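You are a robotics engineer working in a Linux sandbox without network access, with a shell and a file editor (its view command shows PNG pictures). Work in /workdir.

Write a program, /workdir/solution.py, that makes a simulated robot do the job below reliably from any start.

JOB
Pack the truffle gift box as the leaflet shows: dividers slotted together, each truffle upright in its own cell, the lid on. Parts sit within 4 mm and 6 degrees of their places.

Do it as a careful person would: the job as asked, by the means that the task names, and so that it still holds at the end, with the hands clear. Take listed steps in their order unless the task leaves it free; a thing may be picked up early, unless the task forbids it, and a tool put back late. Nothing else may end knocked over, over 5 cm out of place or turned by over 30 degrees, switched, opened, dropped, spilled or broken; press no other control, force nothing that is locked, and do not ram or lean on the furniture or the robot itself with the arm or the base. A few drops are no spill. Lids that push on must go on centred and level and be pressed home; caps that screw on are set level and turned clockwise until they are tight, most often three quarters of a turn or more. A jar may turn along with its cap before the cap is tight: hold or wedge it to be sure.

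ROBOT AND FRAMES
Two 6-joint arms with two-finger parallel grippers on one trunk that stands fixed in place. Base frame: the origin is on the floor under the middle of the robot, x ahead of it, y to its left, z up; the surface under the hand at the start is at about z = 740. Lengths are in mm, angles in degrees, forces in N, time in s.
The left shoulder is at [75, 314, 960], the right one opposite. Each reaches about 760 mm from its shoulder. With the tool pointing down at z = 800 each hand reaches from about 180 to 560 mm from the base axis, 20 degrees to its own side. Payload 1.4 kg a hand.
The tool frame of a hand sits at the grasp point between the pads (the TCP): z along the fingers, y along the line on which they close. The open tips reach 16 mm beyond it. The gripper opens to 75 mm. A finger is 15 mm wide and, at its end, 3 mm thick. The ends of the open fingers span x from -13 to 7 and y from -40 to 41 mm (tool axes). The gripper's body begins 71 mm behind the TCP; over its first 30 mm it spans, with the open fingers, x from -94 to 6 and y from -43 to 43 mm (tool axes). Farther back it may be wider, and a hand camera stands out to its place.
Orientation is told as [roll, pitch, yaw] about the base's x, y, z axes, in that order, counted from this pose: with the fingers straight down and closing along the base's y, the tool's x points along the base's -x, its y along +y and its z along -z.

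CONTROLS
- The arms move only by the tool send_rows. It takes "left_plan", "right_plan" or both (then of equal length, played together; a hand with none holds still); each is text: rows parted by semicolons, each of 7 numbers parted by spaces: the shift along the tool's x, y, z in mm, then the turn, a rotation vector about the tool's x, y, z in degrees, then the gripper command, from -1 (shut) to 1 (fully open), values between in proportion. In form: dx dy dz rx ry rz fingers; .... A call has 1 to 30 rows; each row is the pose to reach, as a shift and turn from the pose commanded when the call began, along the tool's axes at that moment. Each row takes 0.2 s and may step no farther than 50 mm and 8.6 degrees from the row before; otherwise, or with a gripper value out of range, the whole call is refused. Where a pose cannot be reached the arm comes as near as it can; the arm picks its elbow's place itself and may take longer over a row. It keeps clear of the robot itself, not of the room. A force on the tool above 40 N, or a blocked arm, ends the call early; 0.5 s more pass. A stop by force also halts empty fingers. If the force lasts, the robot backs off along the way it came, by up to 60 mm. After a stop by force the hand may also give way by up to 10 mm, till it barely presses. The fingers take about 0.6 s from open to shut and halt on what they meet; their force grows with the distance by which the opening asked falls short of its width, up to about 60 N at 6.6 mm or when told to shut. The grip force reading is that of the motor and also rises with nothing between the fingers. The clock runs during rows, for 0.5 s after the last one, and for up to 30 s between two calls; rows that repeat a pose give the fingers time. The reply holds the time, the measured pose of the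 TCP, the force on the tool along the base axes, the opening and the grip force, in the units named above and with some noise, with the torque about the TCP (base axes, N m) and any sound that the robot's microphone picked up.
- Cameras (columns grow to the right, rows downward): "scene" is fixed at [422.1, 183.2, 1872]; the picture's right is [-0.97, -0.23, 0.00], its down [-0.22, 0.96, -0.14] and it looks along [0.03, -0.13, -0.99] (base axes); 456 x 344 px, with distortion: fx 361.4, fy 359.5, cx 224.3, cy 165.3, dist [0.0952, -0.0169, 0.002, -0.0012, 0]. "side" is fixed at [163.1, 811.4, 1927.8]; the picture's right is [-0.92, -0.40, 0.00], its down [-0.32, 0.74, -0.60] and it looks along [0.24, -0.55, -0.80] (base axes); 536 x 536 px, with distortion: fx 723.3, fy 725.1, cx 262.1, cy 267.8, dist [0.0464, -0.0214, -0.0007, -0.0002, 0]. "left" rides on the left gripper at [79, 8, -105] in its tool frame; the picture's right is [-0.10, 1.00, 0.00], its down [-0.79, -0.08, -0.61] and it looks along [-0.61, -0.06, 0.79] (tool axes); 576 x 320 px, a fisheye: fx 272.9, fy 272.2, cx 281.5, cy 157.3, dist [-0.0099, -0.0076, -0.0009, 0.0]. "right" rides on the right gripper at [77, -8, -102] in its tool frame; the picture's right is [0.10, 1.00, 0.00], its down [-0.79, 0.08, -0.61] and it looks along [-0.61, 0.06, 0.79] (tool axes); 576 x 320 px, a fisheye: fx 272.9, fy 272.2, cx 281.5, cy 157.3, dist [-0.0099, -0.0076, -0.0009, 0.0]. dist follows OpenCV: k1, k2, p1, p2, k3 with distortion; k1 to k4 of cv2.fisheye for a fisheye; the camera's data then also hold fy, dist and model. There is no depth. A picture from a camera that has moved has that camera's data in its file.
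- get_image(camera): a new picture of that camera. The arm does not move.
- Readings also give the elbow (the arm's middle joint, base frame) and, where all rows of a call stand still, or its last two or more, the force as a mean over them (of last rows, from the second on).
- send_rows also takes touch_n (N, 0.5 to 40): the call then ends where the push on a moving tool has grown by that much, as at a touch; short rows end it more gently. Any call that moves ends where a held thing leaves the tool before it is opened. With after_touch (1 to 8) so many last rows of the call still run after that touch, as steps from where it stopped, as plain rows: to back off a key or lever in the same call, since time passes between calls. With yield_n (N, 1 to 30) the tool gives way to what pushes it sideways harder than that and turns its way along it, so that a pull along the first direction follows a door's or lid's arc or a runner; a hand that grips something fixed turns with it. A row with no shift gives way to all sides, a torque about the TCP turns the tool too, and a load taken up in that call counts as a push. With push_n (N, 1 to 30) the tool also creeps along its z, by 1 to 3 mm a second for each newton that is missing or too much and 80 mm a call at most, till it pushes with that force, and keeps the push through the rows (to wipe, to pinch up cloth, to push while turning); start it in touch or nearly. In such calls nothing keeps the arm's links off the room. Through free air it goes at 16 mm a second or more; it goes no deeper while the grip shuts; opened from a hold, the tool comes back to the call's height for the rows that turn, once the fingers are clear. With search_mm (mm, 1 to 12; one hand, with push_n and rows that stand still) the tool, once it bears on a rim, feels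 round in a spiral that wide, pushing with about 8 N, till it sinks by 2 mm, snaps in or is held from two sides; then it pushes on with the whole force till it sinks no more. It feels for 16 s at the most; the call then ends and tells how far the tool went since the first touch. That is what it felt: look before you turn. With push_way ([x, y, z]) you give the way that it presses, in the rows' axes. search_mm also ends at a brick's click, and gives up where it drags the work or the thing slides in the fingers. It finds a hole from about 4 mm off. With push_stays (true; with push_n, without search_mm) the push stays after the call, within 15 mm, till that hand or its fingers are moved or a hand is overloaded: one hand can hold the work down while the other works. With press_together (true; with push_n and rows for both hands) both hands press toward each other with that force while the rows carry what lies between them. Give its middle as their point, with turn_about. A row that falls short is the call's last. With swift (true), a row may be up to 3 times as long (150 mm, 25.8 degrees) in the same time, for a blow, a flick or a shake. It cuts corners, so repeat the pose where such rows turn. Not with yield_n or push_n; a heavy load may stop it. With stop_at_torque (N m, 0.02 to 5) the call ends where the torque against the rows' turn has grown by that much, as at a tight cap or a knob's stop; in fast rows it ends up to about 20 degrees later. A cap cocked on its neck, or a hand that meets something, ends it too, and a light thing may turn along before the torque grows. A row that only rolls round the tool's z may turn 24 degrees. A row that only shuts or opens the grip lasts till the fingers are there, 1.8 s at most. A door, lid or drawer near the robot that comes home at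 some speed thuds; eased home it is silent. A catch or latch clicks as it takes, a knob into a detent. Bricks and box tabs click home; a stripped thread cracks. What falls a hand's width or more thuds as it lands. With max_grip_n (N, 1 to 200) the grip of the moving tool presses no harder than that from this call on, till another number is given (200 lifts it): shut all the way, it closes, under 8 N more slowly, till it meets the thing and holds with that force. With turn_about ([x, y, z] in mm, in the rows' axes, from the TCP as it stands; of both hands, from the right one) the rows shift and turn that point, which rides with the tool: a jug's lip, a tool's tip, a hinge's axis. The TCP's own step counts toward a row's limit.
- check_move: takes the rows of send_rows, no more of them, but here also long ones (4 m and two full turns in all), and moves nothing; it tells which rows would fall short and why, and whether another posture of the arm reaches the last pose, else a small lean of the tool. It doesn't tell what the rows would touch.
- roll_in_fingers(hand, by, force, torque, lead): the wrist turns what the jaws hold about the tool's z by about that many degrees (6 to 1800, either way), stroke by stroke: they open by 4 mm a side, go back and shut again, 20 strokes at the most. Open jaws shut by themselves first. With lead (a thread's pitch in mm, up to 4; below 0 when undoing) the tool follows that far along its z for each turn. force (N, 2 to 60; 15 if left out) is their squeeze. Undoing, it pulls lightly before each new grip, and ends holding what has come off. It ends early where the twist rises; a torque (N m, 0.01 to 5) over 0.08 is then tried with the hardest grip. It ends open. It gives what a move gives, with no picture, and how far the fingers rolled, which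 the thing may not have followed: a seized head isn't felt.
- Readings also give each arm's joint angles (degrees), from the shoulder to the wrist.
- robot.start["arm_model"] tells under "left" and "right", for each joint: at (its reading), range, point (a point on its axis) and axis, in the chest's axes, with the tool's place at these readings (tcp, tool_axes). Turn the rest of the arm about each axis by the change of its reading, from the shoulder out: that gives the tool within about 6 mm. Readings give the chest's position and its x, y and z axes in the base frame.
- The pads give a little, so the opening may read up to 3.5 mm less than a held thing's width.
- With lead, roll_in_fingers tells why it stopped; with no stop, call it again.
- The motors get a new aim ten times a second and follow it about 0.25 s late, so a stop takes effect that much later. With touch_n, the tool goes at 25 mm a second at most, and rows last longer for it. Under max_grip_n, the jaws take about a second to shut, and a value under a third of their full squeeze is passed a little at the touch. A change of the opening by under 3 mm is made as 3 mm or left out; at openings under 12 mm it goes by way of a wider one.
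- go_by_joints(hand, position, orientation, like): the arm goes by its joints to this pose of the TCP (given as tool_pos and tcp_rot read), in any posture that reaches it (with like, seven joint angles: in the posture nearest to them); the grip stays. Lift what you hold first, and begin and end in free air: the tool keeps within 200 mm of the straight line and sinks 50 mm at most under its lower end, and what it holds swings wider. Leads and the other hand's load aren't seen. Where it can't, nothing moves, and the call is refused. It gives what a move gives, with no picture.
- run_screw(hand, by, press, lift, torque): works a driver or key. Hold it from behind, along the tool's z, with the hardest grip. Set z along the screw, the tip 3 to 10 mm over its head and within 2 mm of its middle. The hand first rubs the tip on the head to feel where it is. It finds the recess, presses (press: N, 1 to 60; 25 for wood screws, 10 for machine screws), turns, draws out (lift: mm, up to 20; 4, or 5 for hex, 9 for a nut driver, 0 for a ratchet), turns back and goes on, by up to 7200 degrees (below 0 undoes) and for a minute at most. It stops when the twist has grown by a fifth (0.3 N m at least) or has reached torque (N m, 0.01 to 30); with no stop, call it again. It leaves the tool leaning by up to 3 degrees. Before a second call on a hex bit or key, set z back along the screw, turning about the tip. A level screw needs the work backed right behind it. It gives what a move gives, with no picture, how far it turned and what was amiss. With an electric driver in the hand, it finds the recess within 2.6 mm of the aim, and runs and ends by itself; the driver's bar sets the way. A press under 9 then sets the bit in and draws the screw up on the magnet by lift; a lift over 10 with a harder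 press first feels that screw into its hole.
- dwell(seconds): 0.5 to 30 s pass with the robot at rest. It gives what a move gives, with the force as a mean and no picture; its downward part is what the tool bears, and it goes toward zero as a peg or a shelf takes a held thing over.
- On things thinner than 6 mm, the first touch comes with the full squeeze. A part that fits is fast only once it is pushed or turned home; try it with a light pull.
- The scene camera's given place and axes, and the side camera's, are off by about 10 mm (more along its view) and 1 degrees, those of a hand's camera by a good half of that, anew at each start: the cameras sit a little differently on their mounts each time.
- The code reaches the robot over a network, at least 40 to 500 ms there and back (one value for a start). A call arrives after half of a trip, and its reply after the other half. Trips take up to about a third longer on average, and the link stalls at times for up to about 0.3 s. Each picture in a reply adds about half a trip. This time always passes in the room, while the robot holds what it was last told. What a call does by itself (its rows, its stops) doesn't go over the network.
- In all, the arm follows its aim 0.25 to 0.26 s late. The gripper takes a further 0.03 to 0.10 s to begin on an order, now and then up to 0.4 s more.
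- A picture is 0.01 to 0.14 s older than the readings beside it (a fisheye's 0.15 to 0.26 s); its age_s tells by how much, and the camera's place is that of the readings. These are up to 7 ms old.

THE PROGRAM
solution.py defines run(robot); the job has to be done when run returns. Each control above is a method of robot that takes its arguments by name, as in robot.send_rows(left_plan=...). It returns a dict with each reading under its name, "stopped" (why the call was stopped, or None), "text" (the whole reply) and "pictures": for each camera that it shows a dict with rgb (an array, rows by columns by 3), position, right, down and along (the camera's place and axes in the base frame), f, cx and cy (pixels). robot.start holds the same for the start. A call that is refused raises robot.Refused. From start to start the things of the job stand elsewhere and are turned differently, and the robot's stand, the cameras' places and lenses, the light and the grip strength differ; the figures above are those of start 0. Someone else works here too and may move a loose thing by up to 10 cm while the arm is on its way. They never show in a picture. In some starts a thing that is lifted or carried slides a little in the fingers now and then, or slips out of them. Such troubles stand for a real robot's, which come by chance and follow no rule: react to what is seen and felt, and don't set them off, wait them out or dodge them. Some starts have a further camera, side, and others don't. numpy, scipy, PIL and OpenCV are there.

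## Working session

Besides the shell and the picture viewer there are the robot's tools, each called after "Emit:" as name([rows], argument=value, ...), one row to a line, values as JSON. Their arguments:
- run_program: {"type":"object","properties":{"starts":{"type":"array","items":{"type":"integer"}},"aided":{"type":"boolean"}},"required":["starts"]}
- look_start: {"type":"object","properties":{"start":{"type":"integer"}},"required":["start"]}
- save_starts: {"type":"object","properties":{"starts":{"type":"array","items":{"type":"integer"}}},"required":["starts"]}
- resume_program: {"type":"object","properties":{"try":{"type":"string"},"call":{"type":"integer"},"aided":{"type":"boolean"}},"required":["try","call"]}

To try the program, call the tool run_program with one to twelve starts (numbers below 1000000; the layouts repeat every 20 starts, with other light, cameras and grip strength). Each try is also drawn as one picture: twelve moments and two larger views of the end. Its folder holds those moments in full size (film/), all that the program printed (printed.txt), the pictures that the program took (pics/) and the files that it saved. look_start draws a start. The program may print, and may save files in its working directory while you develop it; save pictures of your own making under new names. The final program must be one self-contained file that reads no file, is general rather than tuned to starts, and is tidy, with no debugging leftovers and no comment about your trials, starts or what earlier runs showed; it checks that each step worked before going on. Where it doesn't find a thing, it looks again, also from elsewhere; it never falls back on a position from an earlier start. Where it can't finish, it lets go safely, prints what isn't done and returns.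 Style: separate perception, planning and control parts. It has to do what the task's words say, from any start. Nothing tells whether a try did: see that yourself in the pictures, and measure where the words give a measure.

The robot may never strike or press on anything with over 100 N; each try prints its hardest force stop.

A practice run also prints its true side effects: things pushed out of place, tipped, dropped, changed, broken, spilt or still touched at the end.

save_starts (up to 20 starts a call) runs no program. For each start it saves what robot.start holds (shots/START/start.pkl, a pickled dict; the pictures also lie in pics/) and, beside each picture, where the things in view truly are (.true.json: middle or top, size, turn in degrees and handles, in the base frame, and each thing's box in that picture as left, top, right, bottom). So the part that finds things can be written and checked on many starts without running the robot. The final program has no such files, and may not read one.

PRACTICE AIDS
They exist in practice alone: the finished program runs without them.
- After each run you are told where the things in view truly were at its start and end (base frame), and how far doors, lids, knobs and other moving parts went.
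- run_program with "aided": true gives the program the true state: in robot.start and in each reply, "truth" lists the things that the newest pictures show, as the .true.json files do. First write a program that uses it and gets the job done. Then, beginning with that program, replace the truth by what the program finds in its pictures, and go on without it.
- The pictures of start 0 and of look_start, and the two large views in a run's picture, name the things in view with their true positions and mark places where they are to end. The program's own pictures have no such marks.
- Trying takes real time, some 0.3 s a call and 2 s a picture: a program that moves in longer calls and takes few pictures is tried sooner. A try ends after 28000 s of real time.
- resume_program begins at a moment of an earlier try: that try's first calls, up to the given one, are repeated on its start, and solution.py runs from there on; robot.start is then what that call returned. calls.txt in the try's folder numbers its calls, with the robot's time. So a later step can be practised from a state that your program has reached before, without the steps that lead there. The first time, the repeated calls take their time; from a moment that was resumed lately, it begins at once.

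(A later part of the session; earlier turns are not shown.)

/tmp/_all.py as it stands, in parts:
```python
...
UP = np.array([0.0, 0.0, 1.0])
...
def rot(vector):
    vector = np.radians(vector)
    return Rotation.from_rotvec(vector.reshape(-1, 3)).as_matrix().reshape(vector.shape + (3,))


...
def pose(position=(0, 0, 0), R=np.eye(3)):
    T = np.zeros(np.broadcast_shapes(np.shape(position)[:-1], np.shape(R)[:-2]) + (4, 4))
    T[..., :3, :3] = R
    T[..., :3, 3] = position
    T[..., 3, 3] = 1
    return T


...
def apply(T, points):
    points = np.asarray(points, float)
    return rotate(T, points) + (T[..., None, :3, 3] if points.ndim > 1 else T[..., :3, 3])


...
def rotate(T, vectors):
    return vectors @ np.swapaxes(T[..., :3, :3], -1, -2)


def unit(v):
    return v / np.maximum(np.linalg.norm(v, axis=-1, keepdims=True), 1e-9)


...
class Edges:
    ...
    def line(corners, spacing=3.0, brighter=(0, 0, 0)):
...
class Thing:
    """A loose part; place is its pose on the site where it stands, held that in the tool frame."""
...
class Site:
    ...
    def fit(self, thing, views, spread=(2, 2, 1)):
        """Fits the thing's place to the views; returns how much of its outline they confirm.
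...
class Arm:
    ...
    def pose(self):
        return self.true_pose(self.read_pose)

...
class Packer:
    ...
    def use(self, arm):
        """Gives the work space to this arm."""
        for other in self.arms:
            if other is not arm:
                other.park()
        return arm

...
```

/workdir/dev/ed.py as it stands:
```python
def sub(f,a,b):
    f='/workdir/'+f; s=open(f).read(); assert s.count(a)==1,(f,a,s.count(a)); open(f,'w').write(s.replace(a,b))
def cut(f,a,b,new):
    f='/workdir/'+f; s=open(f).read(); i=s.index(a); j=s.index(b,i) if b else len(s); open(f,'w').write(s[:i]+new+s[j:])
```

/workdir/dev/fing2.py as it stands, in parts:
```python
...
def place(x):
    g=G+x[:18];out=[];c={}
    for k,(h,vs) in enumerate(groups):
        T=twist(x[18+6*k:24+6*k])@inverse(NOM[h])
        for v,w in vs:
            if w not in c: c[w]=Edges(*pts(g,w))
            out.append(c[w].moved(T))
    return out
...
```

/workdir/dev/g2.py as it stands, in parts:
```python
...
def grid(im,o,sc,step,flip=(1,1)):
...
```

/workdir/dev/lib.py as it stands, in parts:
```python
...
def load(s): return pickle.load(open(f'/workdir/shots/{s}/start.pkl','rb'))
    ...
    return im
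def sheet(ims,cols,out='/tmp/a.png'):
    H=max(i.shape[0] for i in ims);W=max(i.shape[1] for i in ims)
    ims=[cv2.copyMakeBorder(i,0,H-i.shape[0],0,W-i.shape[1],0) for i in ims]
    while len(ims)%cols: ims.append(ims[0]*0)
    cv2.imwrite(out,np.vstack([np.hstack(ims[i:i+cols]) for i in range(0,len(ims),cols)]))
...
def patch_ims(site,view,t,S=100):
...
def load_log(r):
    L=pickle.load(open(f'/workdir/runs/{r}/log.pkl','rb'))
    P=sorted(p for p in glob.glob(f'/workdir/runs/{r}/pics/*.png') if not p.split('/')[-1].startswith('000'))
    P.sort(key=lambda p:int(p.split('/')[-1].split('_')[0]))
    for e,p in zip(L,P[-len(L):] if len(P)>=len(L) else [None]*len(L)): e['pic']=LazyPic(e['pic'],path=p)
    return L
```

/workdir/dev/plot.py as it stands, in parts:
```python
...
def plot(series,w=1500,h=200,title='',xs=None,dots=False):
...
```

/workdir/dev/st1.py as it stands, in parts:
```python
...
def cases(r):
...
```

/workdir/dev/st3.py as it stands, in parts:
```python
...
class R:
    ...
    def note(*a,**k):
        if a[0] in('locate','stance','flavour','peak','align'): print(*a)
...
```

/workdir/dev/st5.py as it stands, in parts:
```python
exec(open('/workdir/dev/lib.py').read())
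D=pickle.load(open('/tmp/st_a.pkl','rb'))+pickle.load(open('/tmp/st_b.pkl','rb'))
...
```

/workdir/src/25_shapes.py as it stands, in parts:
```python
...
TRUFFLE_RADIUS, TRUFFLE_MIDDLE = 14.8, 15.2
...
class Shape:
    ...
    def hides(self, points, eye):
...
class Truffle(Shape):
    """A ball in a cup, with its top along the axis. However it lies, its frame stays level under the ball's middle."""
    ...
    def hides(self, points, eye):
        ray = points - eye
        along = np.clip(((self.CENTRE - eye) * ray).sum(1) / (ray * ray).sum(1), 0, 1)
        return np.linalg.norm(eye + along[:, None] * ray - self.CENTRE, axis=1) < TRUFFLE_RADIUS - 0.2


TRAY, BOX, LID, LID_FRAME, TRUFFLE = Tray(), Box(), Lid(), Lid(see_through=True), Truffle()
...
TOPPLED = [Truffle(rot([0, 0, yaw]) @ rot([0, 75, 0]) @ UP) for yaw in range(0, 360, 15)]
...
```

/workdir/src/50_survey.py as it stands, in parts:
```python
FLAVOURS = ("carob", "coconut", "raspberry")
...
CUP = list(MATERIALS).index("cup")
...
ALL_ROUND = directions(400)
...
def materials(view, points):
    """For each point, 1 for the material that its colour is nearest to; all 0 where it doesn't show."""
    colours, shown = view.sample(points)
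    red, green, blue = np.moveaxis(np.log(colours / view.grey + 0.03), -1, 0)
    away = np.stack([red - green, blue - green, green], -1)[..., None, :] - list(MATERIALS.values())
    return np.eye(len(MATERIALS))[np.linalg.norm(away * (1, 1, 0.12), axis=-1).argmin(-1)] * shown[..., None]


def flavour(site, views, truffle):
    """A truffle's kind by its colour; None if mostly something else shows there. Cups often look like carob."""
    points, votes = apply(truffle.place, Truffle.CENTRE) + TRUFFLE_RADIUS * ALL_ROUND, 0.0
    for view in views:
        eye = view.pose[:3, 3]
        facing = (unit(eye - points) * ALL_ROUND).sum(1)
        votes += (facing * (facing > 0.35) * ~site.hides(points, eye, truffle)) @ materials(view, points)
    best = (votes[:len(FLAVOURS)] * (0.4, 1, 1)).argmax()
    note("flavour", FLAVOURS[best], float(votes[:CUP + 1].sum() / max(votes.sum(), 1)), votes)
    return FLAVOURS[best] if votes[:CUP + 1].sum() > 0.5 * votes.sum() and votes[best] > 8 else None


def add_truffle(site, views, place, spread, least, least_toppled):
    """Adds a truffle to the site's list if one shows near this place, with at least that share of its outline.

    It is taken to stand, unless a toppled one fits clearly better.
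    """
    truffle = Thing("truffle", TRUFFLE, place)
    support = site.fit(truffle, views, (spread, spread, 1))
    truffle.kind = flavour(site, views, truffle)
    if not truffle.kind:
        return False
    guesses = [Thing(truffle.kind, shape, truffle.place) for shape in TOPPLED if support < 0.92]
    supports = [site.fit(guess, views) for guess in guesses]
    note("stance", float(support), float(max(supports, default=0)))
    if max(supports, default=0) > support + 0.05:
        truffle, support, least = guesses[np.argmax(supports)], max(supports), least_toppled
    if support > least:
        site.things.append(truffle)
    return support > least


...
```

```bash
cd /workdir; sed -n 1,120p src/70_skills.py; echo ...; sed -n 165,216p src/70_skills.py; echo ...; sed -n 368,508p src/70_skills.py; echo ...; sed -n 598,615p src/70_skills.py
```

```text
def wake(arm):
    """Parks the arm and finds how its camera sits."""
    with suppress(Trouble):
        arm.swing_to(parking_pose(arm.side))
    for yaw in (0, -25, 25):
        arm.move(parking_pose(arm.side) @ turn(z=yaw * arm.side))
        shots = []
        for opening in (20, 45, Arm.OPEN):
            arm.fingers(opening)
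            shots.append((arm.eye.picture(), arm.opening))
        if arm.eye.fit_mount(shots):
            break


def find(arm, site):
    """Looks for the box or the lid where it is thought to be and where it last was, from one side after the other."""
    arm.attend(site)
    guesses = [site.pose] + [T for T in [site.last_seen] if T is not None and apart(T, site.pose) > 40]
    for ahead, aside, height, yaw in ((-80, 0, 110, 0), (-110, 50, 160, -20), (-110, -50, 160, 20)):
        for site.pose in (T for T in guesses if T[1, 3] * arm.side > -170):
            arm.move(viewpoint(arm, site.pose, ahead, aside, height, yaw, 20), opening=Arm.OPEN)
            if arm.eye.look(site, (UNKNOWN, FAR), least=0.55):
                return
    raise Trouble("can't find the " + site.name)


def hover_over(arm, site, plan_grip, heights, opening):
    """Comes down over a site, looking at each height, and plans anew if it has been shifted. Returns the grip."""
    for _ in range(4):
        grip = plan_grip()
        for height in heights:
            arm.move(shift(z=height) @ site.pose @ grip, opening=opening)
            arm.see(site)
            if apart(arm.pose, site.pose @ grip) > 15:
                break
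        else:
            return grip
    raise Trouble("the looks at the %s don't agree" % site.name)


def fetch_box(arm, box):
    """Draws the box to the work place by an end wall."""
    end = inverse(box.pose) @ facing(box.pose, 90 * arm.side)
    depth, opening = (9, 14) if box.things else (12, 30)
    grip = hover_over(arm, box, lambda: end @ wall_grip(arm, box.pose @ end, depth), (45, 18), opening)
    arm.move(box.pose @ grip, step=15, touching=True)
    arm.fingers(2.5, rest=4)
    box.pose = flat_pose(*WORK_PLACE, TABLE_Z, 90 * arm.side) @ inverse(end)
    arm.move(shift(z=1) @ box.pose @ grip, step=15, touching=True)
    arm.fingers(min(opening, 20))
    arm.move(shift(z=50) @ arm.pose)


def calibrate(arm, box):
    """Learns the arm's errors by looking at the box from three sides."""
    sightings = []
    arm.attend(box)
    for ahead, aside, height, yaw in ((-60, 0, 110, 0), (-20, 55, 90, -35), (-20, -55, 90, 35)):
        arm.move(viewpoint(arm, box.pose, ahead, aside, height, yaw), opening=Arm.OPEN)
        arm.see(box, *((NEAR, UNKNOWN) if sightings else (UNKNOWN, FAR)))
        sightings.append((arm.read_pose, inverse(arm.pose) @ box.pose))
        if not arm.eye.learn(box, sightings):
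            arm.set_errors(np.zeros(3), np.zeros(3))
            raise Trouble("the looks at the box don't agree")


def look_round(arm, site, stances, spot=np.eye(4)):
    """Views of a spot in the site's frame, posed in that frame."""
    views = []
    arm.attend(site)
    for ahead, aside, height, yaw in stances:
        arm.move(viewpoint(arm, site.pose @ spot, ahead, aside, height + spot[2, 3], yaw), opening=Arm.OPEN)
        view = arm.eye.look(site, [(*spread, 1.5, 0.4) for spread in ((4, 1) if views else (18, 2.5), (35, 6))])
        views += [view] if view else []
    if not views:
        raise Trouble("can't find the " + site.name)
    return views


def next_stances(tray):
    tray.surveys += 1
    return ROUND_TRAY + SURVEY_SHIFTS[(tray.surveys - 1) % len(SURVEY_SHIFTS)]


def survey(arm, tray, box, lid):
    """Finds the dividers and the truffles on the tray and next to it."""
    tray.things = []
    views = look_round(arm, tray, next_stances(tray))
    survey_tray(tray, views, box, lid)
    arm.eye.grey = views[0].grey
    note("survey", tell(tray))


def seek_card(arm, tray, box, kind):
    """Finds a card that was lost on its way from the tray to the box; returns it and the site that it is near."""
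    for site, stances in ((tray, next_stances(tray)), (box, ROUND_BOX)):
        middle = spot_card(site, without_cards(look_round(arm, site, stances), site, (tray, box)))
        if middle is not None:
            views = without_cards(look_round(arm, site, ROUND_CARD, middle), site, (tray, box))
            card = find_dropped(views, kind, middle, parts_of((tray, box), site.pose))
            if card:
                note("sought", (site.pose @ card.place @ shift(z=11))[:3, 3], heading(site.pose @ card.place), float(lean_of(card.place)), truth(kind, site.pose @ card.place))
                return site, card
    raise Trouble("can't find the lost " + kind)


def aim_at(arm, site, thing, grip, heights, opening):
    """Comes down over a thing, looking at each height; grip is the tool's pose in the thing's frame."""
    arm.attend(site)
    for height in heights:
        for _ in range(3):
            arm.move(shift(z=height) @ site.pose @ thing.place @ grip, opening=opening)
            if site.fit(thing, [arm.see(site, NEAR)], (4, 3, 1)) < 0.45:
                raise Trouble("lost sight of the " + thing.kind)
            if apart(arm.pose, site.pose @ thing.place @ grip) < 3 + height / 8:
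                break


...
        arm.move(shift(-20) @ arm.pose, shift(-20, 0, 70) @ arm.pose)
    raise Trouble("the %s doesn't slide back" % tray.name)


def see_box(arm, box, **options):
    """The two arms' errors differ, so this allows more than the box is fetched to."""
    view = arm.see(box, **options)
    if not at_work_place(box, 70, 22):
        raise Trouble("the box has moved")
    return view


def offset(arm, box, place, **options):
    """Looks how far the load is from a place in the box, along that place's axes."""
    miss = untwist(inverse(place) @ arm.eye.hand_in(see_box(arm, box, **options)) @ arm.load.held)
    note("offset", miss, truth("box"), truth(arm.load.kind, box.pose @ place))
    return miss


def check_grip(arm):
    """A thick load has gone if the fingers shut."""
    if arm.least_opening and arm.grip_force < 0.6:
        arm.shut(GENTLE)
    if arm.opening < 16:
        kind, arm.load = arm.load.kind, None
        raise Trouble("the %s isn't in the fingers" % kind)


def check_load(arm, view):
    """Finds whether the load is still in the fingers, and how it lies there now."""
    load = arm.load
    if load.shape in UPRIGHT.values():
        held = arm.eye.card_in_hand(view, load.shape, load.held)
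        if held is None:
            arm.load = None
            raise Trouble("the %s isn't in the fingers" % load.kind)
    else:
        check_grip(arm)
        held = arm.eye.in_hand(view, TRUFFLE, load.held, (2, 0.3, 2, 0.01, 0.01, 0.01)) if load.shape is TRUFFLE else None
    load.held = load.held if held is None else held


def put_back(arm):
    """Sets the load down where it was taken from."""
    site = arm.load.source
    arm.attend(site)
    down = arm.carrying_to(site.pose @ arm.load.place)
    arm.move(at_height(arm.pose, TABLE_Z + 110), at_height(down, TABLE_Z + 110), touching=True)
    arm.move(down, step=10, touching=True)
    arm.let_go(arm.opening + 8)
    arm.rise(60, step=15)

...
    if not find_seated(box, look_into(arm, box), card.kind, place):
        raise Trouble("the %s isn't in its slots" % card.kind)


def take_truffle(arm, tray, truffle, cell):
    grip = truffle_grip(cell)
    truffle.place = inverse(tray.pose) @ facing_arm(arm, tray.pose @ truffle.place)
    aim_at(arm, tray, truffle, grip, (30,), AROUND)
    for _ in range(3):
        arm.move(tray.pose @ truffle.place @ grip, step=10)
        view = arm.see(tray, NEAR)
        if tray.fit(truffle, [view]) < 0.45:
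            raise Trouble("lost sight of the " + truffle.kind)
        miss = difference(inverse(truffle.place) @ arm.eye.hand_in(view), grip)
        note("reach", miss)
        if np.all(np.abs(miss[:3]) < (2.0, 2.5, 1.3)):
            break
    else:
        if np.any(np.abs(miss[:3]) > 4):
            raise Trouble("can't get at the " + truffle.kind)
    truffle.held = centred(inverse(arm.eye.hand_in(view)) @ truffle.place, Truffle.CENTRE)
    arm.grip(tray, truffle, GENTLE)
    arm.rise(60, step=15, rest=0, touching=True)
    check_grip(arm)


def steer(arm, box, tool, within, tries):
    """Works the tool to a pose in the box's frame, by sight."""
    for _ in range(tries):
        miss = difference(arm.eye.hand_in(see_box(arm, box)), tool)
        note("steer", miss)
        if np.hypot(*miss[:2]) < within and -2.5 < miss[2] < 1.3:
            break
        if arm.force[2] > 6:
            raise Trouble("the %s hand doesn't get into the cell" % arm.hand)
        arm.move(arm.steered_to(box.pose @ tool), step=5, touching=True)


def enter_cell(arm, box, tool):
    """Lowers the tool to a pose in the box's frame, with a stop above the dividers."""
    arm.settle(box.pose @ shift(z=12) @ tool, within=1.5, tries=2)
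    steer(arm, box, shift(z=12) @ tool, 2.0, 2)
    arm.move(arm.steered_to(box.pose @ tool), step=6, touching=True)
    steer(arm, box, tool, 1.1, 3)


def set_truffle(arm, box, place):
    """Stands the truffle in its cell. The fingers narrow on their way out, so that they can't take the dividers along."""
    truffle = arm.load
    check_load(arm, carry_over(arm, box, shift(z=48) @ place))
    enter_cell(arm, box, place @ shift(*RELEASE) @ inverse(truffle.held))
    check_grip(arm)
    arm.let_go(IN_CELL)
    truffle.place = place
    box.things.append(truffle)
    arm.rise(13, step=5, touching=True)
    arm.fingers(IN_CELL - 5, rest=2)
    arm.rise(32, step=16)
    view = see_box(arm, box)
    if box.fit(truffle, [view], (3, 3, 1)) < 0.55 or not flavour(box, [view], truffle):
        check_cell(box, look_into(arm, box), place)
    if truffle not in box.things:
        raise Trouble("the %s isn't in its cell" % truffle.kind)
    note("placed", untwist(inverse(place) @ truffle.place)[:2], 1.2, truth("box"), truth(truffle.kind, box.pose @ place))


def centre_truffle(arm, box, truffle, cell):
    tool, opening = centring_pinch(arm, box, truffle, cell)
    arm.attend(box)
    arm.move(at_height(arm.goal, max(arm.goal[2, 3], TABLE_Z + 80)), box.pose @ shift(z=40) @ tool, opening=IN_CELL)
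    see_box(arm, box)
    enter_cell(arm, box, tool)
    with suppress(Trouble):   # the fingers may ride over its top, which is told as a loss
        arm.fingers(opening, rest=5, max_grip_n=GENTLE)
    arm.fingers(opening + 7)
    arm.rise(40, step=10)
    box.fit(truffle, [see_box(arm, box)], (3, 3, 1))
    note("centred", truffle.place[:2, 3] - cell[:2, 3], truth(truffle.kind, box.pose @ cell))


def look_into(arm, box, viewpoints=INTO_CELLS):
    views = []
    arm.attend(box)
    for stance in viewpoints:
        arm.move(viewpoint(arm, box.pose, *stance), opening=Arm.OPEN)
        views.append(see_box(arm, box))
    return views


def take_stray(arm, site, truffle, grip):
    """Takes a truffle from wherever it lies. The hand goes by the truffle alone, since the site may be out of view."""
    spot = Site(truffle.kind, truffle.shape)
    spot.pose = site.pose @ truffle.place
    covers = [(shape, inverse(spot.pose) @ T) for shape, T in obstacles([site], spot.pose)]
    arm.attend(site)
    arm.attend(spot)
    arm.move(at_height(arm.goal, max(arm.goal[2, 3], TABLE_Z + 110)), shift(z=75) @ spot.pose @ grip, opening=AROUND - 3)
    for height, spread in ((45, 8), (22, 4), (0, 3)):
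        arm.settle(shift(z=height) @ spot.pose @ grip, within=1.5, tries=2)
        arm.see(spot, (spread, 0.001, 1.5, 0.001), covers=covers)
    arm.settle(spot.pose @ grip, within=1.2, tries=2)
    note("stray", spot.pose[:3, 3], truth("truffle", spot.pose))
    arm.grip(site, truffle, GENTLE)
    arm.rise(60, step=15, rest=0, touching=True)


def take_out(arm, box, truffle, cell):
    """Takes a truffle from a cell, where there is room for the fingers only once it is in the middle."""
    if apart(truffle.place, cell) > 2:
        centre_truffle(arm, box, truffle, cell)
    tool = cell @ truffle_grip(cell)
    arm.attend(box)
    arm.move(at_height(arm.goal, max(arm.goal[2, 3], TABLE_Z + 80)), box.pose @ shift(z=45) @ tool, opening=IN_CELL)
    see_box(arm, box)
    enter_cell(arm, box, shift(z=RELEASE[2]) @ tool)
    arm.sink(6)
    note("out", difference(arm.eye.hand_in(see_box(arm, box, keep=False)), tool), arm.force, truth("truffle", box.pose @ cell))
    arm.grip(box, truffle, GENTLE)
    arm.rise(15, step=4, rest=0, touching=True)
    arm.rise(45, step=15, rest=0, touching=True)


def rescue(arm, site, truffle, tray, sites):
    """Stands a stray truffle on a free spot of the tray, as nearly upright as one grip allows."""
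    parts = obstacles(sites, site.pose @ truffle.place)
    cell = next((place for _, place in TRUFFLES if site.shape is BOX and in_cell(truffle, place)), None)
    if cell is None:
        grip, last_grip = righting_grips(arm, site.pose @ truffle.place, truffle.shape.axis, parts)
    else:
        cell = facing_on(site, cell, -45 * arm.side)
        last_grip = truffle_grip(cell)
    spot = free_spot(arm, tray, last_grip, parts)
    if cell is None:
        take_stray(arm, site, truffle, grip)
    else:
        take_out(arm, site, truffle, cell)
    truffle.kind, truffle.source, truffle.place, truffle.held = "stray truffle", tray, shift(z=1) @ spot, inverse(last_grip)
    check_grip(arm)
    put_back(arm)
    note("rescued", truth("truffle", tray.pose @ spot))

...
    if not is_closed(watcher, box):
        raise Trouble("the lid didn't stay on")


def jolted_truffles(arm, box):
    """Looks through the lid's panes, and returns the truffles that are off their places."""
    lid = Thing("lid", LID_FRAME, lid_seat(box))
    box.things.append(lid)
    try:
        views = look_into(arm, box)
        seen = [truffle for truffle in box.truffles if box.fit(truffle, views, (3, 3, 1)) > 0.55]
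    finally:
        box.things.remove(lid)
    note("through", *["%+.1f,%+.1f" % tuple(t.place[:2, 3] - min((p for _, p in TRUFFLES), key=lambda p: apart(p, t.place))[:2, 3]) for t in seen])
    return [truffle for truffle in seen if min(apart(truffle.place, place) for _, place in TRUFFLES) > JOLTED]
```

```bash
cd /workdir; sed -n 1,40p src/55_plan.py; sed -n 119,183p src/55_plan.py; sed -n 207,236p src/55_plan.py; cat dev/e23.py; cat dev/mk.sh
```

```text
# ======================================================================
# Planning
# ======================================================================

WORK_PLACE = (400.0, 10.0)
TOLERANCE = 2.6                               # a truffle that is seen farther off is centred anew
JOLTED = 3.8                                  # the same under the lid, which has to come off for it
CLEAR = BOX_SIZE[2] + 36                      # a carried card's foot above the table
HOVER = RIB_TOP + 2.5                         # the same, just before it meets a slot
IN_CELL = 2 * TRUFFLE_RADIUS + 1.5            # an opening that frees a truffle and still fits a cell
AROUND = 45.9                                 # an opening that goes round a free-standing truffle
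GENTLE = 1.5                                  # the grip's limit for a truffle; the jaws' last 3 mm step adds up to 5 N
ASTRIDE = CARD_HEIGHT + 12                    # an opening that goes round a lying card
PITCHES = (20, 0, 38, -22)                    # the last two have the camera or the gripper's body just over the box
RELEASE = (1.2, 0.0, 5.5)                     # where a truffle is let go: high, so that the open fingers don't wedge
LID_LEAD = (-0.6, 0.8, 0.0)                   # the lid is aimed inward, since friction takes a sinking hand outward
IN_PLANE = np.array([1, 0, 1, 0, 1, 0])       # how a card can move between the pads
WINDOW = (RIB_TOP + BOX_SIZE[2]) / 2          # between the dividers' tops and the box's rim

# Places from which to look at the box: ahead, aside, height, yaw.
INTO_CELLS = [(-20, 45, 100, -30), (-20, -45, 100, 30)]
ROUND_BOX = [(-110, -60, 150, 35), (-170, 40, 130, -15), (40, 0, 130, 0)] + INTO_CELLS
# The same for a dropped card.
ROUND_CARD = [(0, 40, 98, -35), (-40, 0, 98, 0), (0, -40, 98, 35)]
# The same for a tray. Each survey shifts them otherwise, so that the fingers hide other parts of it.
ROUND_TRAY = np.array([(-90, 50, 130, -45), (-125, 0, 130, 0), (-90, -50, 130, 45)])
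SURVEY_SHIFTS = [(0, 0, 0, 0), (40, 25, 0, 0), (40, -25, 0, 0), (0, 35, 25, -10), (0, -35, 25, 10), (65, 0, 15, 0)]

# The leaflet: the parts in their order, as (kind, place in the box's frame).
PATTERN = {"carob": [(1.5, 1), (-1.5, 1), (1.5, -1), (-1.5, -1)],
           "coconut": [(1.5, 0), (-1.5, 0), (0.5, 1), (-0.5, -1)],
           "raspberry": [(0.5, 0), (-0.5, 0), (-0.5, 1), (0.5, -1)]}
DIVIDERS = ([("long divider", flat_pose(0, v * CELL, BOX_WALL, 0)) for v in (0.5, -0.5)]
            + [("short divider", flat_pose(u * CELL, 0, BOX_WALL, 90)) for u in (0, 1, -1)])
TRUFFLES = [(kind, flat_pose(u * CELL, v * CELL, BOX_WALL, 90 if v else 0)) for kind in PATTERN for u, v in PATTERN[kind]]


def parking_pose(side):
def at_height(T, z):
    return shift(z=z - T[2, 3]) @ T


def truffle_grip(cell):
    """How a truffle is held for this cell, in its own frame: the hand leans clear of the walls."""
    u, v = cell[:2, 3]
    corner = abs(u) > CELL and abs(v) > CELL / 2
    return tips_at(Truffle.CENTRE, pitch=20, roll=9 * np.sign(cell[:2, 3] @ cell[:2, 1]) * corner) @ shift(z=2.5)


def clearance(points, parts):
    """How far the points stay above the table and off these parts, (shape, pose) each."""
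    gaps = [points[..., 2].min(-1) - TABLE_Z]
    for shape, T in parts:
        local = apply(inverse(T), points)
        gaps += [np.maximum(low - local, local - high).max(-1).min(-1) for low, high in shape.blocks]
    return np.min(gaps, 0)


def obstacles(sites, goal):
    """The sites and all on them but the truffle at the goal, which two of them may list."""
    return [(shape, T) for shape, T in parts_of(sites)
            if not isinstance(shape, Truffle) or np.linalg.norm((T - goal)[:3, 3]) > TRUFFLE_RADIUS]


def facing_arm(arm, T):
    return flat_pose(*T[:3, 3], bearing(arm, T))


def is_ready(arm, tray, truffle, box):
    """Whether a truffle stands upright on the tray, with room for the fingers."""
    T = facing_arm(arm, tray.pose @ truffle.place)
    room = clearance(apply(T @ stray_grip(0, 20), hand_points(AROUND)), obstacles([tray, box], T))
    note("room", float(room))
    return truffle.shape is TRUFFLE and truffle.place[2, 3] > 1 and room > 1


def stray_grip(yaw, pitch, roll=0.0):
    return tips_at(Truffle.CENTRE, yaw, pitch, roll) @ shift(z=4)


def righting_grips(arm, T, axis, parts):
    """How to take a truffle that lies at T with its top along the axis, and how to hold it when it is set down.

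    The hand stands it up by changing its own pitch; what tilt is left, the cup's flat foot takes out.
    """
    def tilt_left(grip, pitch):
        return np.degrees(np.arccos(np.clip(rotate(stray_grip(0, pitch) @ inverse(grip), axis)[2], -1, 1)))

    options, points = [], hand_points(AROUND - 3)
    for yaw, pitch, roll in product(range(0, 360, 15), PITCHES, (0, -12, 12)):
        grip, away = stray_grip(yaw, pitch, roll), abs(wrap(heading(T) + yaw - bearing(arm, T)))
        if away < 110 and arm.reaches(T @ grip) and arm.reaches(shift(z=60) @ T @ grip):
            left, last = min((max(tilt_left(grip, last), 15) + abs(last - 20) / 20, last) for last in PITCHES)
            room = min(clearance(apply(T @ grip, points), parts), 6)
            cost = left + away / 20 + abs(pitch - 20) / 20 + abs(roll) / 6 - 3 * room - 30 * min(room, 0)
            options.append((cost, yaw, pitch, roll, last))
    if not options:
        raise Trouble("can't reach a stray truffle")
    _, *angles, last = min(options)
    note("righting", min(options))
    return stray_grip(*angles), stray_grip(0, last)




def free_spot(arm, tray, grip, parts):
    """A place on the tray where the hand can set a truffle down with this grip."""
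    spots = [facing_arm(arm, tray.pose @ pose(point)) for point in tray_grid(-30)[::8, ::8].reshape(-1, 3)]
    points = np.vstack([apply(grip, hand_points(AROUND)), Truffle.CENTRE + 25 * ALL_ROUND[:200:5]])
    spots = [T for T in spots if arm.reaches(T @ grip) and arm.reaches(shift(z=70) @ T @ grip)]
    if not spots:
        raise Trouble("can't reach the " + tray.name)
    others = [(shape, T) for shape, T in parts if shape is not TRAY]
    roomiest = max(spots, key=lambda T: min(clearance(apply(T, points), others), 14) - apart(T, tray.pose) / 100)
    return inverse(tray.pose) @ roomiest


def centring_pinch(arm, box, truffle, cell):
    """The tool pose, in the box's frame, and the opening at which the closing fingers push a truffle to its cell's middle.

    They close along the larger part of its offset, and stay as high on its top as that offset needs.
    """
    off = truffle.place[:2, 3] - cell[:2, 3]
    frame = facing_on(box, flat_pose(*cell[:3, 3], 90 if abs(off[0]) > abs(off[1]) else 0), -45 * arm.side)
    along, across = off @ frame[:2, :2]
    outward = cell[:2, 3] @ frame[:2, 1]
    roll = 5 * np.sign(outward) * (abs(outward) > 0.75 * CELL)
    half = np.clip(IN_CELL / 2 - 1 - abs(across), 9, 11.3)
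    middle, height = Truffle.CENTRE + (along / 2, 0, 0), np.sqrt(TRUFFLE_RADIUS ** 2 - half ** 2)
    tool = least_lean(arm, lambda pitch: box.pose @ frame @ tips_at(middle, 0, pitch, roll) @ shift(z=-height))
    return inverse(box.pose) @ tool, 2 * half - 1.5




def main(robot):
    job = restore(robot); arm, box = job.left, job.box; tray = job.trays[arm]
    job.use(arm); survey(arm, tray, box, job.lid)
    rnd = np.random.default_rng(int(robot.start['t']))
    chosen = []
    for kind in FLAVOURS:
        ts = sorted((t for t in tray.truffles if t.kind == kind), key=lambda t: (tray.pose @ t.place)[1, 3])
        chosen += [ts[0], ts[2], ts[3]] if kind != 'coconut' else [ts[1], ts[3]]
    for t in chosen:
        try:
            take_truffle(arm, tray, t, TRUFFLES[8][1])
            T = tray.pose @ t.place @ turn(z=rnd.uniform(-70, 70))
            arm.move(shift(z=60) @ T @ stray_grip(0, -38), touching=True)
            arm.move(shift(z=17) @ T @ stray_grip(0, -38), step=15, touching=True)
            arm.let_go(40); arm.rise(60, touching=True)
        except Trouble as e:
            print('trouble', e); arm.load = None; arm.rise(60, touching=True, opening=46)
    for k in range(5):
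        try: survey(arm, tray, box, job.lid)
        except Trouble as e: print('trouble', e)
        print([(t.kind[:3], int(t.shape is not TRUFFLE)) for t in tray.truffles])
    print([(t['name'][:3], t['tilt']) for t in STATE['truth'] if 'truffle' in t['name']])
    checkpoint(job)
    cells = [p for _, p in TRUFFLES]; rnd.shuffle(cells)
    for t, place in zip(sorted(tray.truffles, key=tray.distance), cells):
        try:
            t.shape = TRUFFLE
            place = facing_on(box, place, -45)
            take_truffle(arm, tray, t, place); set_truffle(arm, box, place)
        except Trouble as e:
            print('trouble', t.kind, e); arm.load = None; arm.rise(50, touching=True); arm.fingers(46)
    look_into(arm, box, ROUND_BOX)
    look_into(arm, box, [(-30, 30, 100, -30), (-30, -30, 100, 30)])
    print([(t['name'][:3], t['tilt'], int(t['centre'][2])) for t in STATE['truth'] if 'truffle' in t['name']])
cd /workdir; cat src/*.py dev/dbg.py dev/$1.py > solution.py; python -c "import ast;ast.parse(open('solution.py').read())"
```

```bash
cd /workdir; ls runs | grep -v png | tail -30 | tr '\n' ' '; cat dev/ed.py; python - <<'E'
import pickle,collections
for f in('/tmp/st_a.pkl','/tmp/st_b.pkl'):
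    D=pickle.load(open(f,'rb')); print(f,collections.Counter((d['key'][0],d['key'][2],d['tilt']>40) for d in D))
L=pickle.load(open('runs/067_start6020/log.pkl','rb'))
print([t for t in L[-1]['truth'] if t.get('tilt',0)>40][:2])
E
nproc; grep -n "TOPPLED" -r src dev/dbg.py dev/lib.py
```

```text
060_start6003 060_start6005 060_start6007 060_start6008 060_start6010 060_start6012 060_start6014 060_start6016 060_start6018 061_start6020 061_start6022 061_start6024 061_start6026 061_start6029 061_start6031 061_start6033 061_start6035 061_start6037 061_start6039 062_start6020 062_start6033 062_start6035 063_start6035 064_start6035 065_start6035 066_start6035 067_start6020 068_start6033 069_start6035 070_start6035 
def sub(f,a,b):
    f='/workdir/'+f; s=open(f).read(); assert s.count(a)==1,(f,a,s.count(a)); open(f,'w').write(s.replace(a,b))
def cut(f,a,b,new):
    f='/workdir/'+f; s=open(f).read(); i=s.index(a); j=s.index(b,i) if b else len(s); open(f,'w').write(s[:i]+new+s[j:])
/tmp/st_a.pkl Counter({('069_start6035', 'TRAY', False): 34, ('067_start6020', 'TRAY', True): 30, ('067_start6020', 'BOX', True): 26, ('068_start6033', 'TRAY', False): 26, ('067_start6020', 'TRAY', False): 25, ('068_start6033', 'TRAY', True): 24, ('069_start6035', 'BOX', False): 20, ('068_start6033', 'BOX', False): 16, ('069_start6035', 'TRAY', True): 16, ('067_start6020', 'BOX', False): 14, ('068_start6033', 'BOX', True): 12, ('069_start6035', 'BOX', True): 7})
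/tmp/st_b.pkl Counter({('062_start6033', 'BOX', False): 51, ('062_start6020', 'BOX', False): 41, ('062_start6020', 'TRAY', False): 20, ('062_start6033', 'TRAY', False): 10})
[{'name': 'carob truffle', 'centre': [344.0, 73.0, 760.0], 'size': [30.0, 30.0, 30.0], 'yaw': -130.0, 'tilt': 74, 'foot_top_z': [740.0, 779.0]}, {'name': 'carob truffle', 'centre': [347.0, 32.0, 760.0], 'size': [30.0, 30.0, 30.0], 'yaw': -133.0, 'tilt': 74, 'foot_top_z': [737.0, 783.0]}]
2
src/80_job.py:124:        upright = [thing for thing in self.box.things if thing.kind == kind and thing.shape not in TOPPLED]
src/50_survey.py:86:    guesses = [Thing(truffle.kind, shape, truffle.place) for shape in TOPPLED if support < 0.92]
src/25_shapes.py:256:TOPPLED = [Truffle(rot([0, 0, yaw]) @ rot([0, 75, 0]) @ UP) for yaw in range(0, 360, 15)]
dev/dbg.py:38:for _k, _s in enumerate(TOPPLED): globals()['TOPPLED_%d' % _k] = _s
dev/dbg.py:42:def tell(site): return [(t.kind[:3],*(site.pose@t.place)[:3,3].round().astype(int).tolist())+(('az%d'%np.degrees(np.arctan2(*(site.pose[:3,:3]@t.shape.axis)[1::-1])),) if t.shape in TOPPLED else ()) for t in site.things if t.shape not in SEATED.values()]
dev/lib.py:92:for _k, _s in enumerate(TOPPLED): globals()['TOPPLED_%d' % _k] = _s
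```

```bash
cd /workdir; for d in runs/*_start*; do [ -f $d/log.pkl ] && echo -n "$(basename $d):$(ls $d/pics 2>/dev/null| grep -c png) "; done; echo; df -h /workdir | tail -1; cat dev/dbg.py | head -80
```

```text
003_start0:0 005_start0:0 006_start11:0 006_start13:0 006_start5:0 006_start8:0 007_start13:0 007_start8:0 008_start13:0 009_start13:0 010_start13:0 011_start13:0 012_start13:0 012_start8:0 013_start13:0 013_start8:0 014_start13:0 015_start13:0 016_start13:0 017_start13:0 017_start8:0 018_start13:0 019_start8:0 020_start8:0 021_start8:0 023_start13:0 025_start110:0 027_start104:0 028_start109:0 029_start110:0 032_start115:0 033_start115:0 034_start108:0 039_start1004:0 039_start1009:0 039_start3000:0 039_start3004:0 039_start3013:0 039_start3102:0 039_start3109:0 039_start3110:0 040_start1004:0 041_start1004:0 042_start1004:0 043_start1004:0 043_start1009:0 043_start3001:0 043_start3002:0 043_start3003:0 043_start3005:0 043_start3006:0 043_start3109:0 044_start1004:0 045_start3002:0 047_start4006:0 048_start4006:0 051_start4006:0 052_start4006:150 053_start4000:197 053_start4010:178 053_start4011:217 053_start4012:200 053_start4013:188 053_start4014:188 053_start4015:210 053_start4016:180 053_start4017:199 053_start4018:181 055_start4000:65 055_start4001:55 055_start4002:60 055_start4003:56 055_start4004:60 055_start4005:53 055_start4006:92 055_start4007:56 055_start4008:60 055_start4009:101 055_start4010:62 055_start4011:59 056_start4000:115 056_start4001:70 056_start4002:61 056_start4003:96 056_start4004:65 056_start4005:97 056_start4006:96 056_start4008:96 056_start4011:95 056_start4012:95 056_start4013:105 056_start4014:94 057_start4001:106 057_start4002:107 057_start4004:104 057_start4006:95 057_start4012:94 057_start4013:92 058_start4006:99 058_start4012:110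 058_start4013:101 058_start4103:99 058_start4105:108 058_start4108:99 058_start4111:101 058_start4116:97 058_start4117:95 058_start4119:101 059_start4004:96 059_start4012:105 059_start4100:109 059_start4103:106 059_start4109:102 059_start4114:99 059_start4115:101 062_start6020:221 062_start6033:208 062_start6035:206 067_start6020:141 068_start6033:109 069_start6035:116 070_start6035:127 
/dev/vda        252G   12G   70G  15% /


import pickle, time
np.set_printoptions(precision=2, suppress=True, linewidth=200)
NOTES = open('notes.txt', 'w'); LOG = []; T0 = time.time(); STATE = {'n': 0, 'truth': None, 'pic': None}


def note(tag, *args, fit=None):
    print('%4d %4.0f %s' % (STATE['n'], time.time() - T0, tag), *['%.2f' % a if isinstance(a, float) else a for a in args], flush=True, file=NOTES)
    if fit is not None and fit.sights:
        im = cv2.resize(fit.sights[0][0].rgb[..., ::-1], None, fx=2, fy=2, interpolation=cv2.INTER_CUBIC)
        for (view, _, _), (at, _), shown, good in zip(fit.sights, fit._outlines(fit.x), fit.shown, fit.matched):
            if view.rgb is not fit.sights[0][0].rgb: continue
            for u, g in zip(at[shown > 0], good[shown > 0]):
                x, y = np.rint(u * 2 + .5).astype(int); im[y:y + 2, x:x + 2] = (0, 255, 0) if g else (0, 0, 255)
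        STATE['k'] = STATE.get('k', 0) + 1
        cv2.imwrite('fit_%03d_%03d_%s.jpg' % (STATE['n'], STATE['k'], tag), im[::-1, ::-1], [1, 93, cv2.IMWRITE_JPEG_SAMPLING_FACTOR, cv2.IMWRITE_JPEG_SAMPLING_FACTOR_444])


class Spy:
    def __init__(s, robot): s.robot = robot; s.start = robot.start; s.Refused = robot.Refused; s.last = robot.start

    def __getattr__(s, name):
        def call(**kw):
            STATE['n'] += 1
            r = getattr(s.robot, name)(**kw)
            if r.get('truth'): STATE['truth'] = r['truth']
            if name == 'get_image':
                LOG.append(dict(n=STATE['n'], cam=kw['camera'], pic={k: v for k, v in r['pictures'][kw['camera']].items() if k != 'rgb'}, truth=r.get('truth'),
                                read={k: v for k, v in s.last.items() if k not in ('pictures', 'truth', 'text')},
                                state={k: copy.deepcopy(f()) for k, f in WATCH.items()}))
            else: s.last = r
            return r
        return call


WATCH = {}; MOVES = []
for _k, _s in enumerate(TOPPLED): globals()['TOPPLED_%d' % _k] = _s
del _s


def tell(site): return [(t.kind[:3],*(site.pose@t.place)[:3,3].round().astype(int).tolist())+(('az%d'%np.degrees(np.arctan2(*(site.pose[:3,:3]@t.shape.axis)[1::-1])),) if t.shape in TOPPLED else ()) for t in site.things if t.shape not in SEATED.values()]


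_look = Eye.look
def look(self, site, spreads=(NEAR, FAR), covers=(), **kw):
    names = {id(v): k for k, v in globals().items() if isinstance(v, Shape)}; load = self.arm.load
    info = dict(shape=names[id(site.shape)], pose=site.pose, things=[(t.kind, names[id(t.shape)], t.place) for t in site.things],
                held=[(names[id(load.shape)], load.held)] if load else [], covers=[(names[id(s)], T) for s, T in covers], spreads=spreads)
    view = _look(self, site, spreads, covers, **kw)
    info['result'] = view.pose if view else None; LOG[-1]['look'] = info
    return view
Eye.look = look


def watch(eyes):
    for h, e in eyes.items():
        WATCH[h] = lambda e=e: dict(mount=e.mount, pose=e.arm.pose, offsets=e.arm.offsets, drift=e.arm.drift, lean=e.arm.lean)


def checkpoint(job):
    save(job, '%02d' % len(job.steps)); note('step', job.steps[0][0])


def run(robot):
    try: main(Spy(robot))
    except Trouble as e: print('TROUBLE', e)
    finally: pickle.dump(LOG, open('log.pkl', 'wb'))


def save(job, name):
    """checkpoint for resume_program"""
    robot = job.robot
    class P(pickle.Pickler):
        def persistent_id(s, o):
            if o is robot: return 'robot'
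            if isinstance(o, Shape): return next(k for k, v in globals().items() if v is o)
            if isinstance(o, (type, type(save))) and globals().get(o.__name__) is o: return o.__name__
            if isinstance(o, dict) and 'pictures' in o: return 'reply'
    steps, job.steps = job.steps, len(job.steps)
```

```bash
cd /workdir; cp -r src old/src_060b; python - <<'E'
exec(open('dev/ed.py').read())
sub('src/25_shapes.py','''TOPPLED = [Truffle(rot([0, 0, yaw]) @ rot([0, 75, 0]) @ UP) for yaw in range(0, 360, 15)]''',
'''TOPPLED = [Truffle(rot([0, 0, yaw]) @ rot([0, tilt, 0]) @ UP) for tilt in (75, 100, 127) for yaw in range(0, 360, 15)]''')
cut('src/50_survey.py','def flavour(site','def add_truffle','''def colour_votes(site, views, truffle):
    """For each point all round a truffle's ball, how much the views vote for each material."""
    normals, votes = rotate(truffle.place, ALL_ROUND), 0.0
    points = apply(truffle.place, Truffle.CENTRE) + TRUFFLE_RADIUS * normals
    for view in views:
        eye = view.pose[:3, 3]
        facing = (unit(eye - points) * normals).sum(1)
        votes += (facing * (facing > 0.35) * ~site.hides(points, eye, truffle))[:, None] * materials(view, points)
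    return votes


def colour_fit(votes, shape):
    """For each flavour, the share of the votes that agree with a truffle in this stance."""
    sweet = ALL_ROUND @ shape.axis > -0.15
    return (votes[sweet, :CUP].sum(0) + votes[~sweet, CUP].sum()) / max(votes.sum(), 1)


def flavour(site, views, truffle):
    """A truffle's kind by its colour; None if mostly something else shows there. Cups often look like carob."""
    votes = colour_votes(site, views, truffle).sum(0)
    best = (votes[:len(FLAVOURS)] * (0.4, 1, 1)).argmax()
    note("flavour", FLAVOURS[best], float(votes[:CUP + 1].sum() / max(votes.sum(), 1)), votes)
    return FLAVOURS[best] if votes[:CUP + 1].sum() > 0.5 * votes.sum() and votes[best] > 8 else None


''')
E
cat > dev/st7.py <<'E'
"""dataset: edge supports of all stances + colour votes"""
__name__='x'; _a=sys_argv=__import__('sys').argv; _a[0]='st7'; exec(open('/workdir/dev/st1.py').read())
import time
D=[]; t0=time.time()
for r in sys.argv[2:]:
    try:
        if not (any(e.get('truth') for e in load_log(r)) and load_log(r)[0]['pic']['path']): print('skip',r); continue
        for key,site,views,ts in cases(r):
            for t in ts: site.fit(t,views,(5,5,1) if key[2]=='TRAY' else (3,3,1))
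            for t in ts:
              for sel in [views]+([[v] for v in views[-2:]] if key[2]=='BOX' and t.tilt>40 else []):
                site.things=[x for x in site.things if x is not t]
                u=Thing(t.kind,TRUFFLE,t.place); s=site.fit(u,sel,(2,2,1)); V=colour_votes(site,sel,u)
                col=np.array([colour_fit(V,sh).max() for sh in TOPPLED]); order=np.argsort(-col)[:12]
                G={}
                for k in order:
                    g=Thing(t.kind,TOPPLED[k],u.place); sg=site.fit(g,sel); G[k]=(sg,colour_fit(colour_votes(site,sel,g),g.shape),g.place[:2,3]-u.place[:2,3])
                D.append(dict(key=key,kind=t.kind,tilt=t.tilt,support=s,V=V.astype(np.float32),G=G,nv=len(sel),at=t.place[:2,3],fl=flavour(site,sel,u),ims=[patch_ims(site,v,u,64)[0] for v in sel]))
                site.things.append(t)
    except Exception as e: print('fail',r,repr(e))
    print(r,len(D),int(time.time()-t0),flush=True)
pickle.dump(D,open(sys.argv[1],'wb'))
E
(OMP_NUM_THREADS=1 python dev/st7.py /tmp/s7a.pkl 067_start6020 068_start6033 069_start6035 > /tmp/s7a.log 2>&1 &); OMP_NUM_THREADS=1 timeout 560 python dev/st7.py /tmp/s7b.pkl 062_start6020 062_start6033 062_start6035 053_start4000 053_start4010 053_start4011 053_start4012 053_start4013 053_start4014 053_start4015 053_start4016 053_start4017 053_start4018; cat /tmp/s7a.log
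```

```text
062_start6020 61 20
062_start6033 122 39
062_start6035 191 60
skip 053_start4000
skip 053_start4010
skip 053_start4011
skip 053_start4012
skip 053_start4013
skip 053_start4014
skip 053_start4015
skip 053_start4016
skip 053_start4017
skip 053_start4018
067_start6020 147 42
```

```bash
cd /workdir; sleep 45; cat /tmp/s7a.log; cat > dev/st8.py <<'E'
exec(open('/workdir/dev/lib.py').read())
D=sum((pickle.load(open(f,'rb')) for f in sys.argv[1:]),[])
import matplotlib; matplotlib.use('Agg'); import matplotlib.pyplot as plt
fig,ax=plt.subplots(1,3,figsize=(15,5))
for d in D:
    if d['V'].sum()<25: continue
    cu=colour_fit(d['V'],TRUFFLE).max()
    k=max(d['G'],key=lambda k:d['G'][k][0]+2*d['G'][k][1].max()); s,c,_=d['G'][k]
    a=ax[0 if d['key'][2]=='TRAY' else 1 if d['nv']>1 else 2]
    a.plot(c.max()-cu,s-d['support'],{'carob':'o','coconut':'s','raspberry':'^'}[d['kind']],color='g' if d['tilt']<10 else 'r' if d['tilt']<85 else 'm' if d['tilt']<110 else 'b',ms=4,alpha=.6)
for a in ax: a.grid()
plt.tight_layout(); plt.savefig('/tmp/a.png',dpi=80)
E
python dev/st8.py /tmp/s7a.pkl /tmp/s7b.pkl
```

```text
067_start6020 147 42
068_start6033 249 78
069_start6035 340 112Traceback (most recent call last):
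  File "/workdir/dev/st8.py", line 3, in <module>
    import matplotlib; matplotlib.use('Agg'); import matplotlib.pyplot as plt
    ^^^^^^^^^^^^^^^^^
ModuleNotFoundError: No module named 'matplotlib'
```

```bash
cd /workdir; cat > dev/st8.py <<'E'
exec(open('/workdir/dev/lib.py').read())
D=sum((pickle.load(open(f,'rb')) for f in sys.argv[1:]),[])
ims=[np.full((500,500,3),255,np.uint8) for _ in range(3)]
def px(x,y): return int(150+x*500),int(250-y*450)
for im in ims:
    for v in np.arange(-.5,.8,.1):
        c=(0,0,0) if abs(v)<.01 else (215,215,215); cv2.line(im,px(v,-1),px(v,1),c); cv2.line(im,px(-1,v),px(1,v),c)
for d in D:
    if d['V'].sum()<25: continue
    cu=colour_fit(d['V'],TRUFFLE).max()
    k=max(d['G'],key=lambda k:d['G'][k][0]+2*d['G'][k][1].max()); s,c,_=d['G'][k]
    im=ims[0 if d['key'][2]=='TRAY' else 1 if d['nv']>1 else 2]
    cv2.drawMarker(im,px(c.max()-cu,s-d['support']),(0,160,0) if d['tilt']<10 else (0,0,255) if d['tilt']<85 else (255,0,255) if d['tilt']<110 else (255,0,0),{'carob':cv2.MARKER_CROSS,'coconut':cv2.MARKER_SQUARE,'raspberry':cv2.MARKER_TRIANGLE_UP}[d['kind']],7)
sheet(ims,3)
E
python dev/st8.py /tmp/s7a.pkl /tmp/s7b.pkl
```

```text
(no output)
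```

View /tmp/a.png

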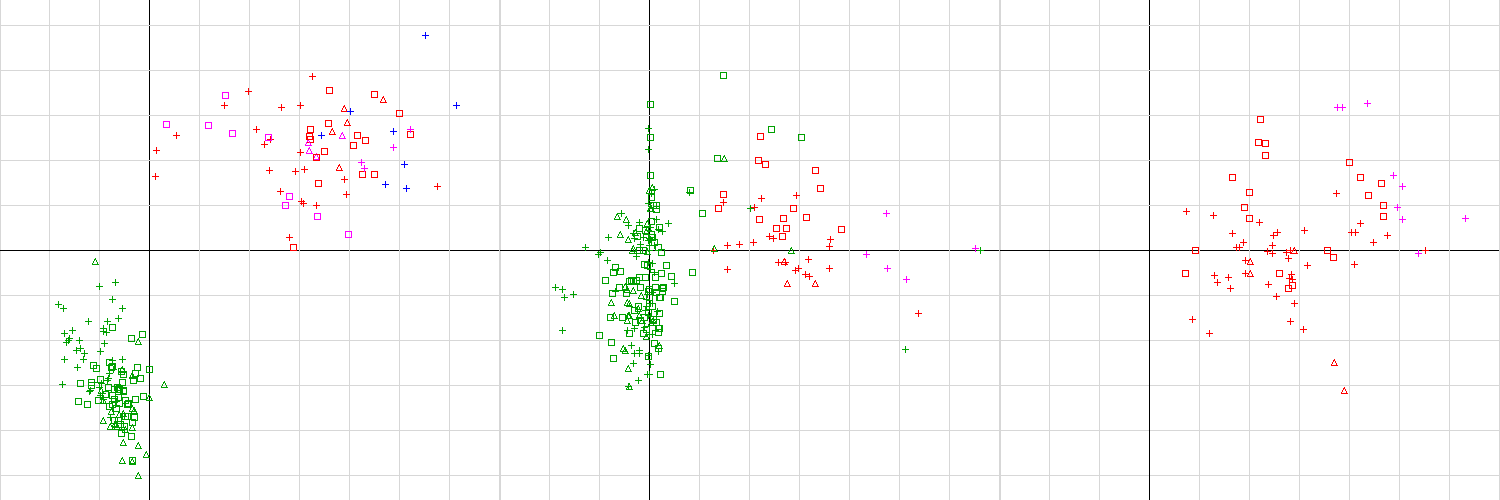

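```bash
cd /workdir; cat > dev/st9.py <<'E'
exec(open('/workdir/dev/lib.py').read())
D=sum((pickle.load(open(f,'rb')) for f in sys.argv[1:]),[]); ims=[]
for d in D:
    if d['V'].sum()<25 or d['key'][2]!='BOX' or d['tilt']>10: continue
    cu=colour_fit(d['V'],TRUFFLE).max()
    k=max(d['G'],key=lambda k:d['G'][k][0]+2*d['G'][k][1].max()); s,c,_=d['G'][k]
    if c.max()-cu>0.06:
        print(d['key'],d['kind'],d['fl'],d['nv'],'%.2f %.2f | %.2f %.2f'%(cu,c.max(),d['support'],s),d['V'].sum(0).round())
        ims.append(cv2.resize(np.vstack(d['ims'][-2:]),None,fx=1.5,fy=1.5))
sheet(ims,15)
E
python dev/st9.py /tmp/s7a.pkl /tmp/s7b.pkl
```

```text
('062_start6020', 627, 'BOX') carob None 2 0.02 0.10 | 0.43 0.56 [  3.   0.   0.  13. 104.  11.   0.]
('062_start6020', 627, 'BOX') carob None 2 0.15 0.35 | 0.48 0.57 [ 0. 16.  0. 38. 54.  0.  0.]
('062_start6020', 627, 'BOX') coconut coconut 2 0.65 0.90 | 0.41 0.67 [ 0. 89.  0. 10. 37.  1.  0.]
('062_start6020', 627, 'BOX') coconut coconut 2 0.69 0.84 | 0.38 0.76 [ 0. 93.  0.  8. 33.  1.  0.]
('062_start6033', 593, 'BOX') carob None 2 0.04 0.86 | 0.48 0.56 [  0.   5.   0. 106.  13.   0.   0.]
('062_start6033', 593, 'BOX') coconut coconut 2 0.75 0.83 | 0.82 0.95 [  0. 100.   0.   1.  32.   0.   0.]
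('062_start6033', 593, 'BOX') raspberry None 2 0.07 0.35 | 0.52 0.52 [ 9.  1.  0. 44. 79.  0.  0.]
('062_start6033', 593, 'BOX') coconut coconut 2 0.75 0.86 | 0.82 0.90 [  0. 100.   0.   1.  32.   0.   0.]
('062_start6035', 581, 'BOX') coconut coconut 2 0.64 0.78 | 0.38 0.58 [ 0. 84.  0.  7. 40.  0.  0.]
('062_start6035', 581, 'BOX') raspberry coconut 2 0.21 0.34 | 0.56 0.57 [25. 20.  8. 32. 36.  0.  0.]
('062_start6035', 581, 'BOX') carob coconut 2 0.09 0.75 | 0.44 0.44 [ 0. 10.  0. 82. 20.  0.  0.]
('062_start6035', 581, 'BOX') coconut None 2 0.45 0.75 | 0.42 0.68 [ 0. 32.  0.  2. 37.  0.  0.]
('062_start6035', 581, 'BOX') raspberry coconut 2 0.19 0.34 | 0.38 0.59 [16. 19.  3. 22. 38.  0.  0.]
('062_start6035', 588, 'BOX') carob coconut 2 0.18 0.69 | 0.68 0.46 [ 0. 19.  0. 57. 28.  0.  0.]
('062_start6035', 588, 'BOX') coconut coconut 2 0.57 0.65 | 0.79 0.74 [ 0. 63.  0. 14. 35.  0.  0.]
```

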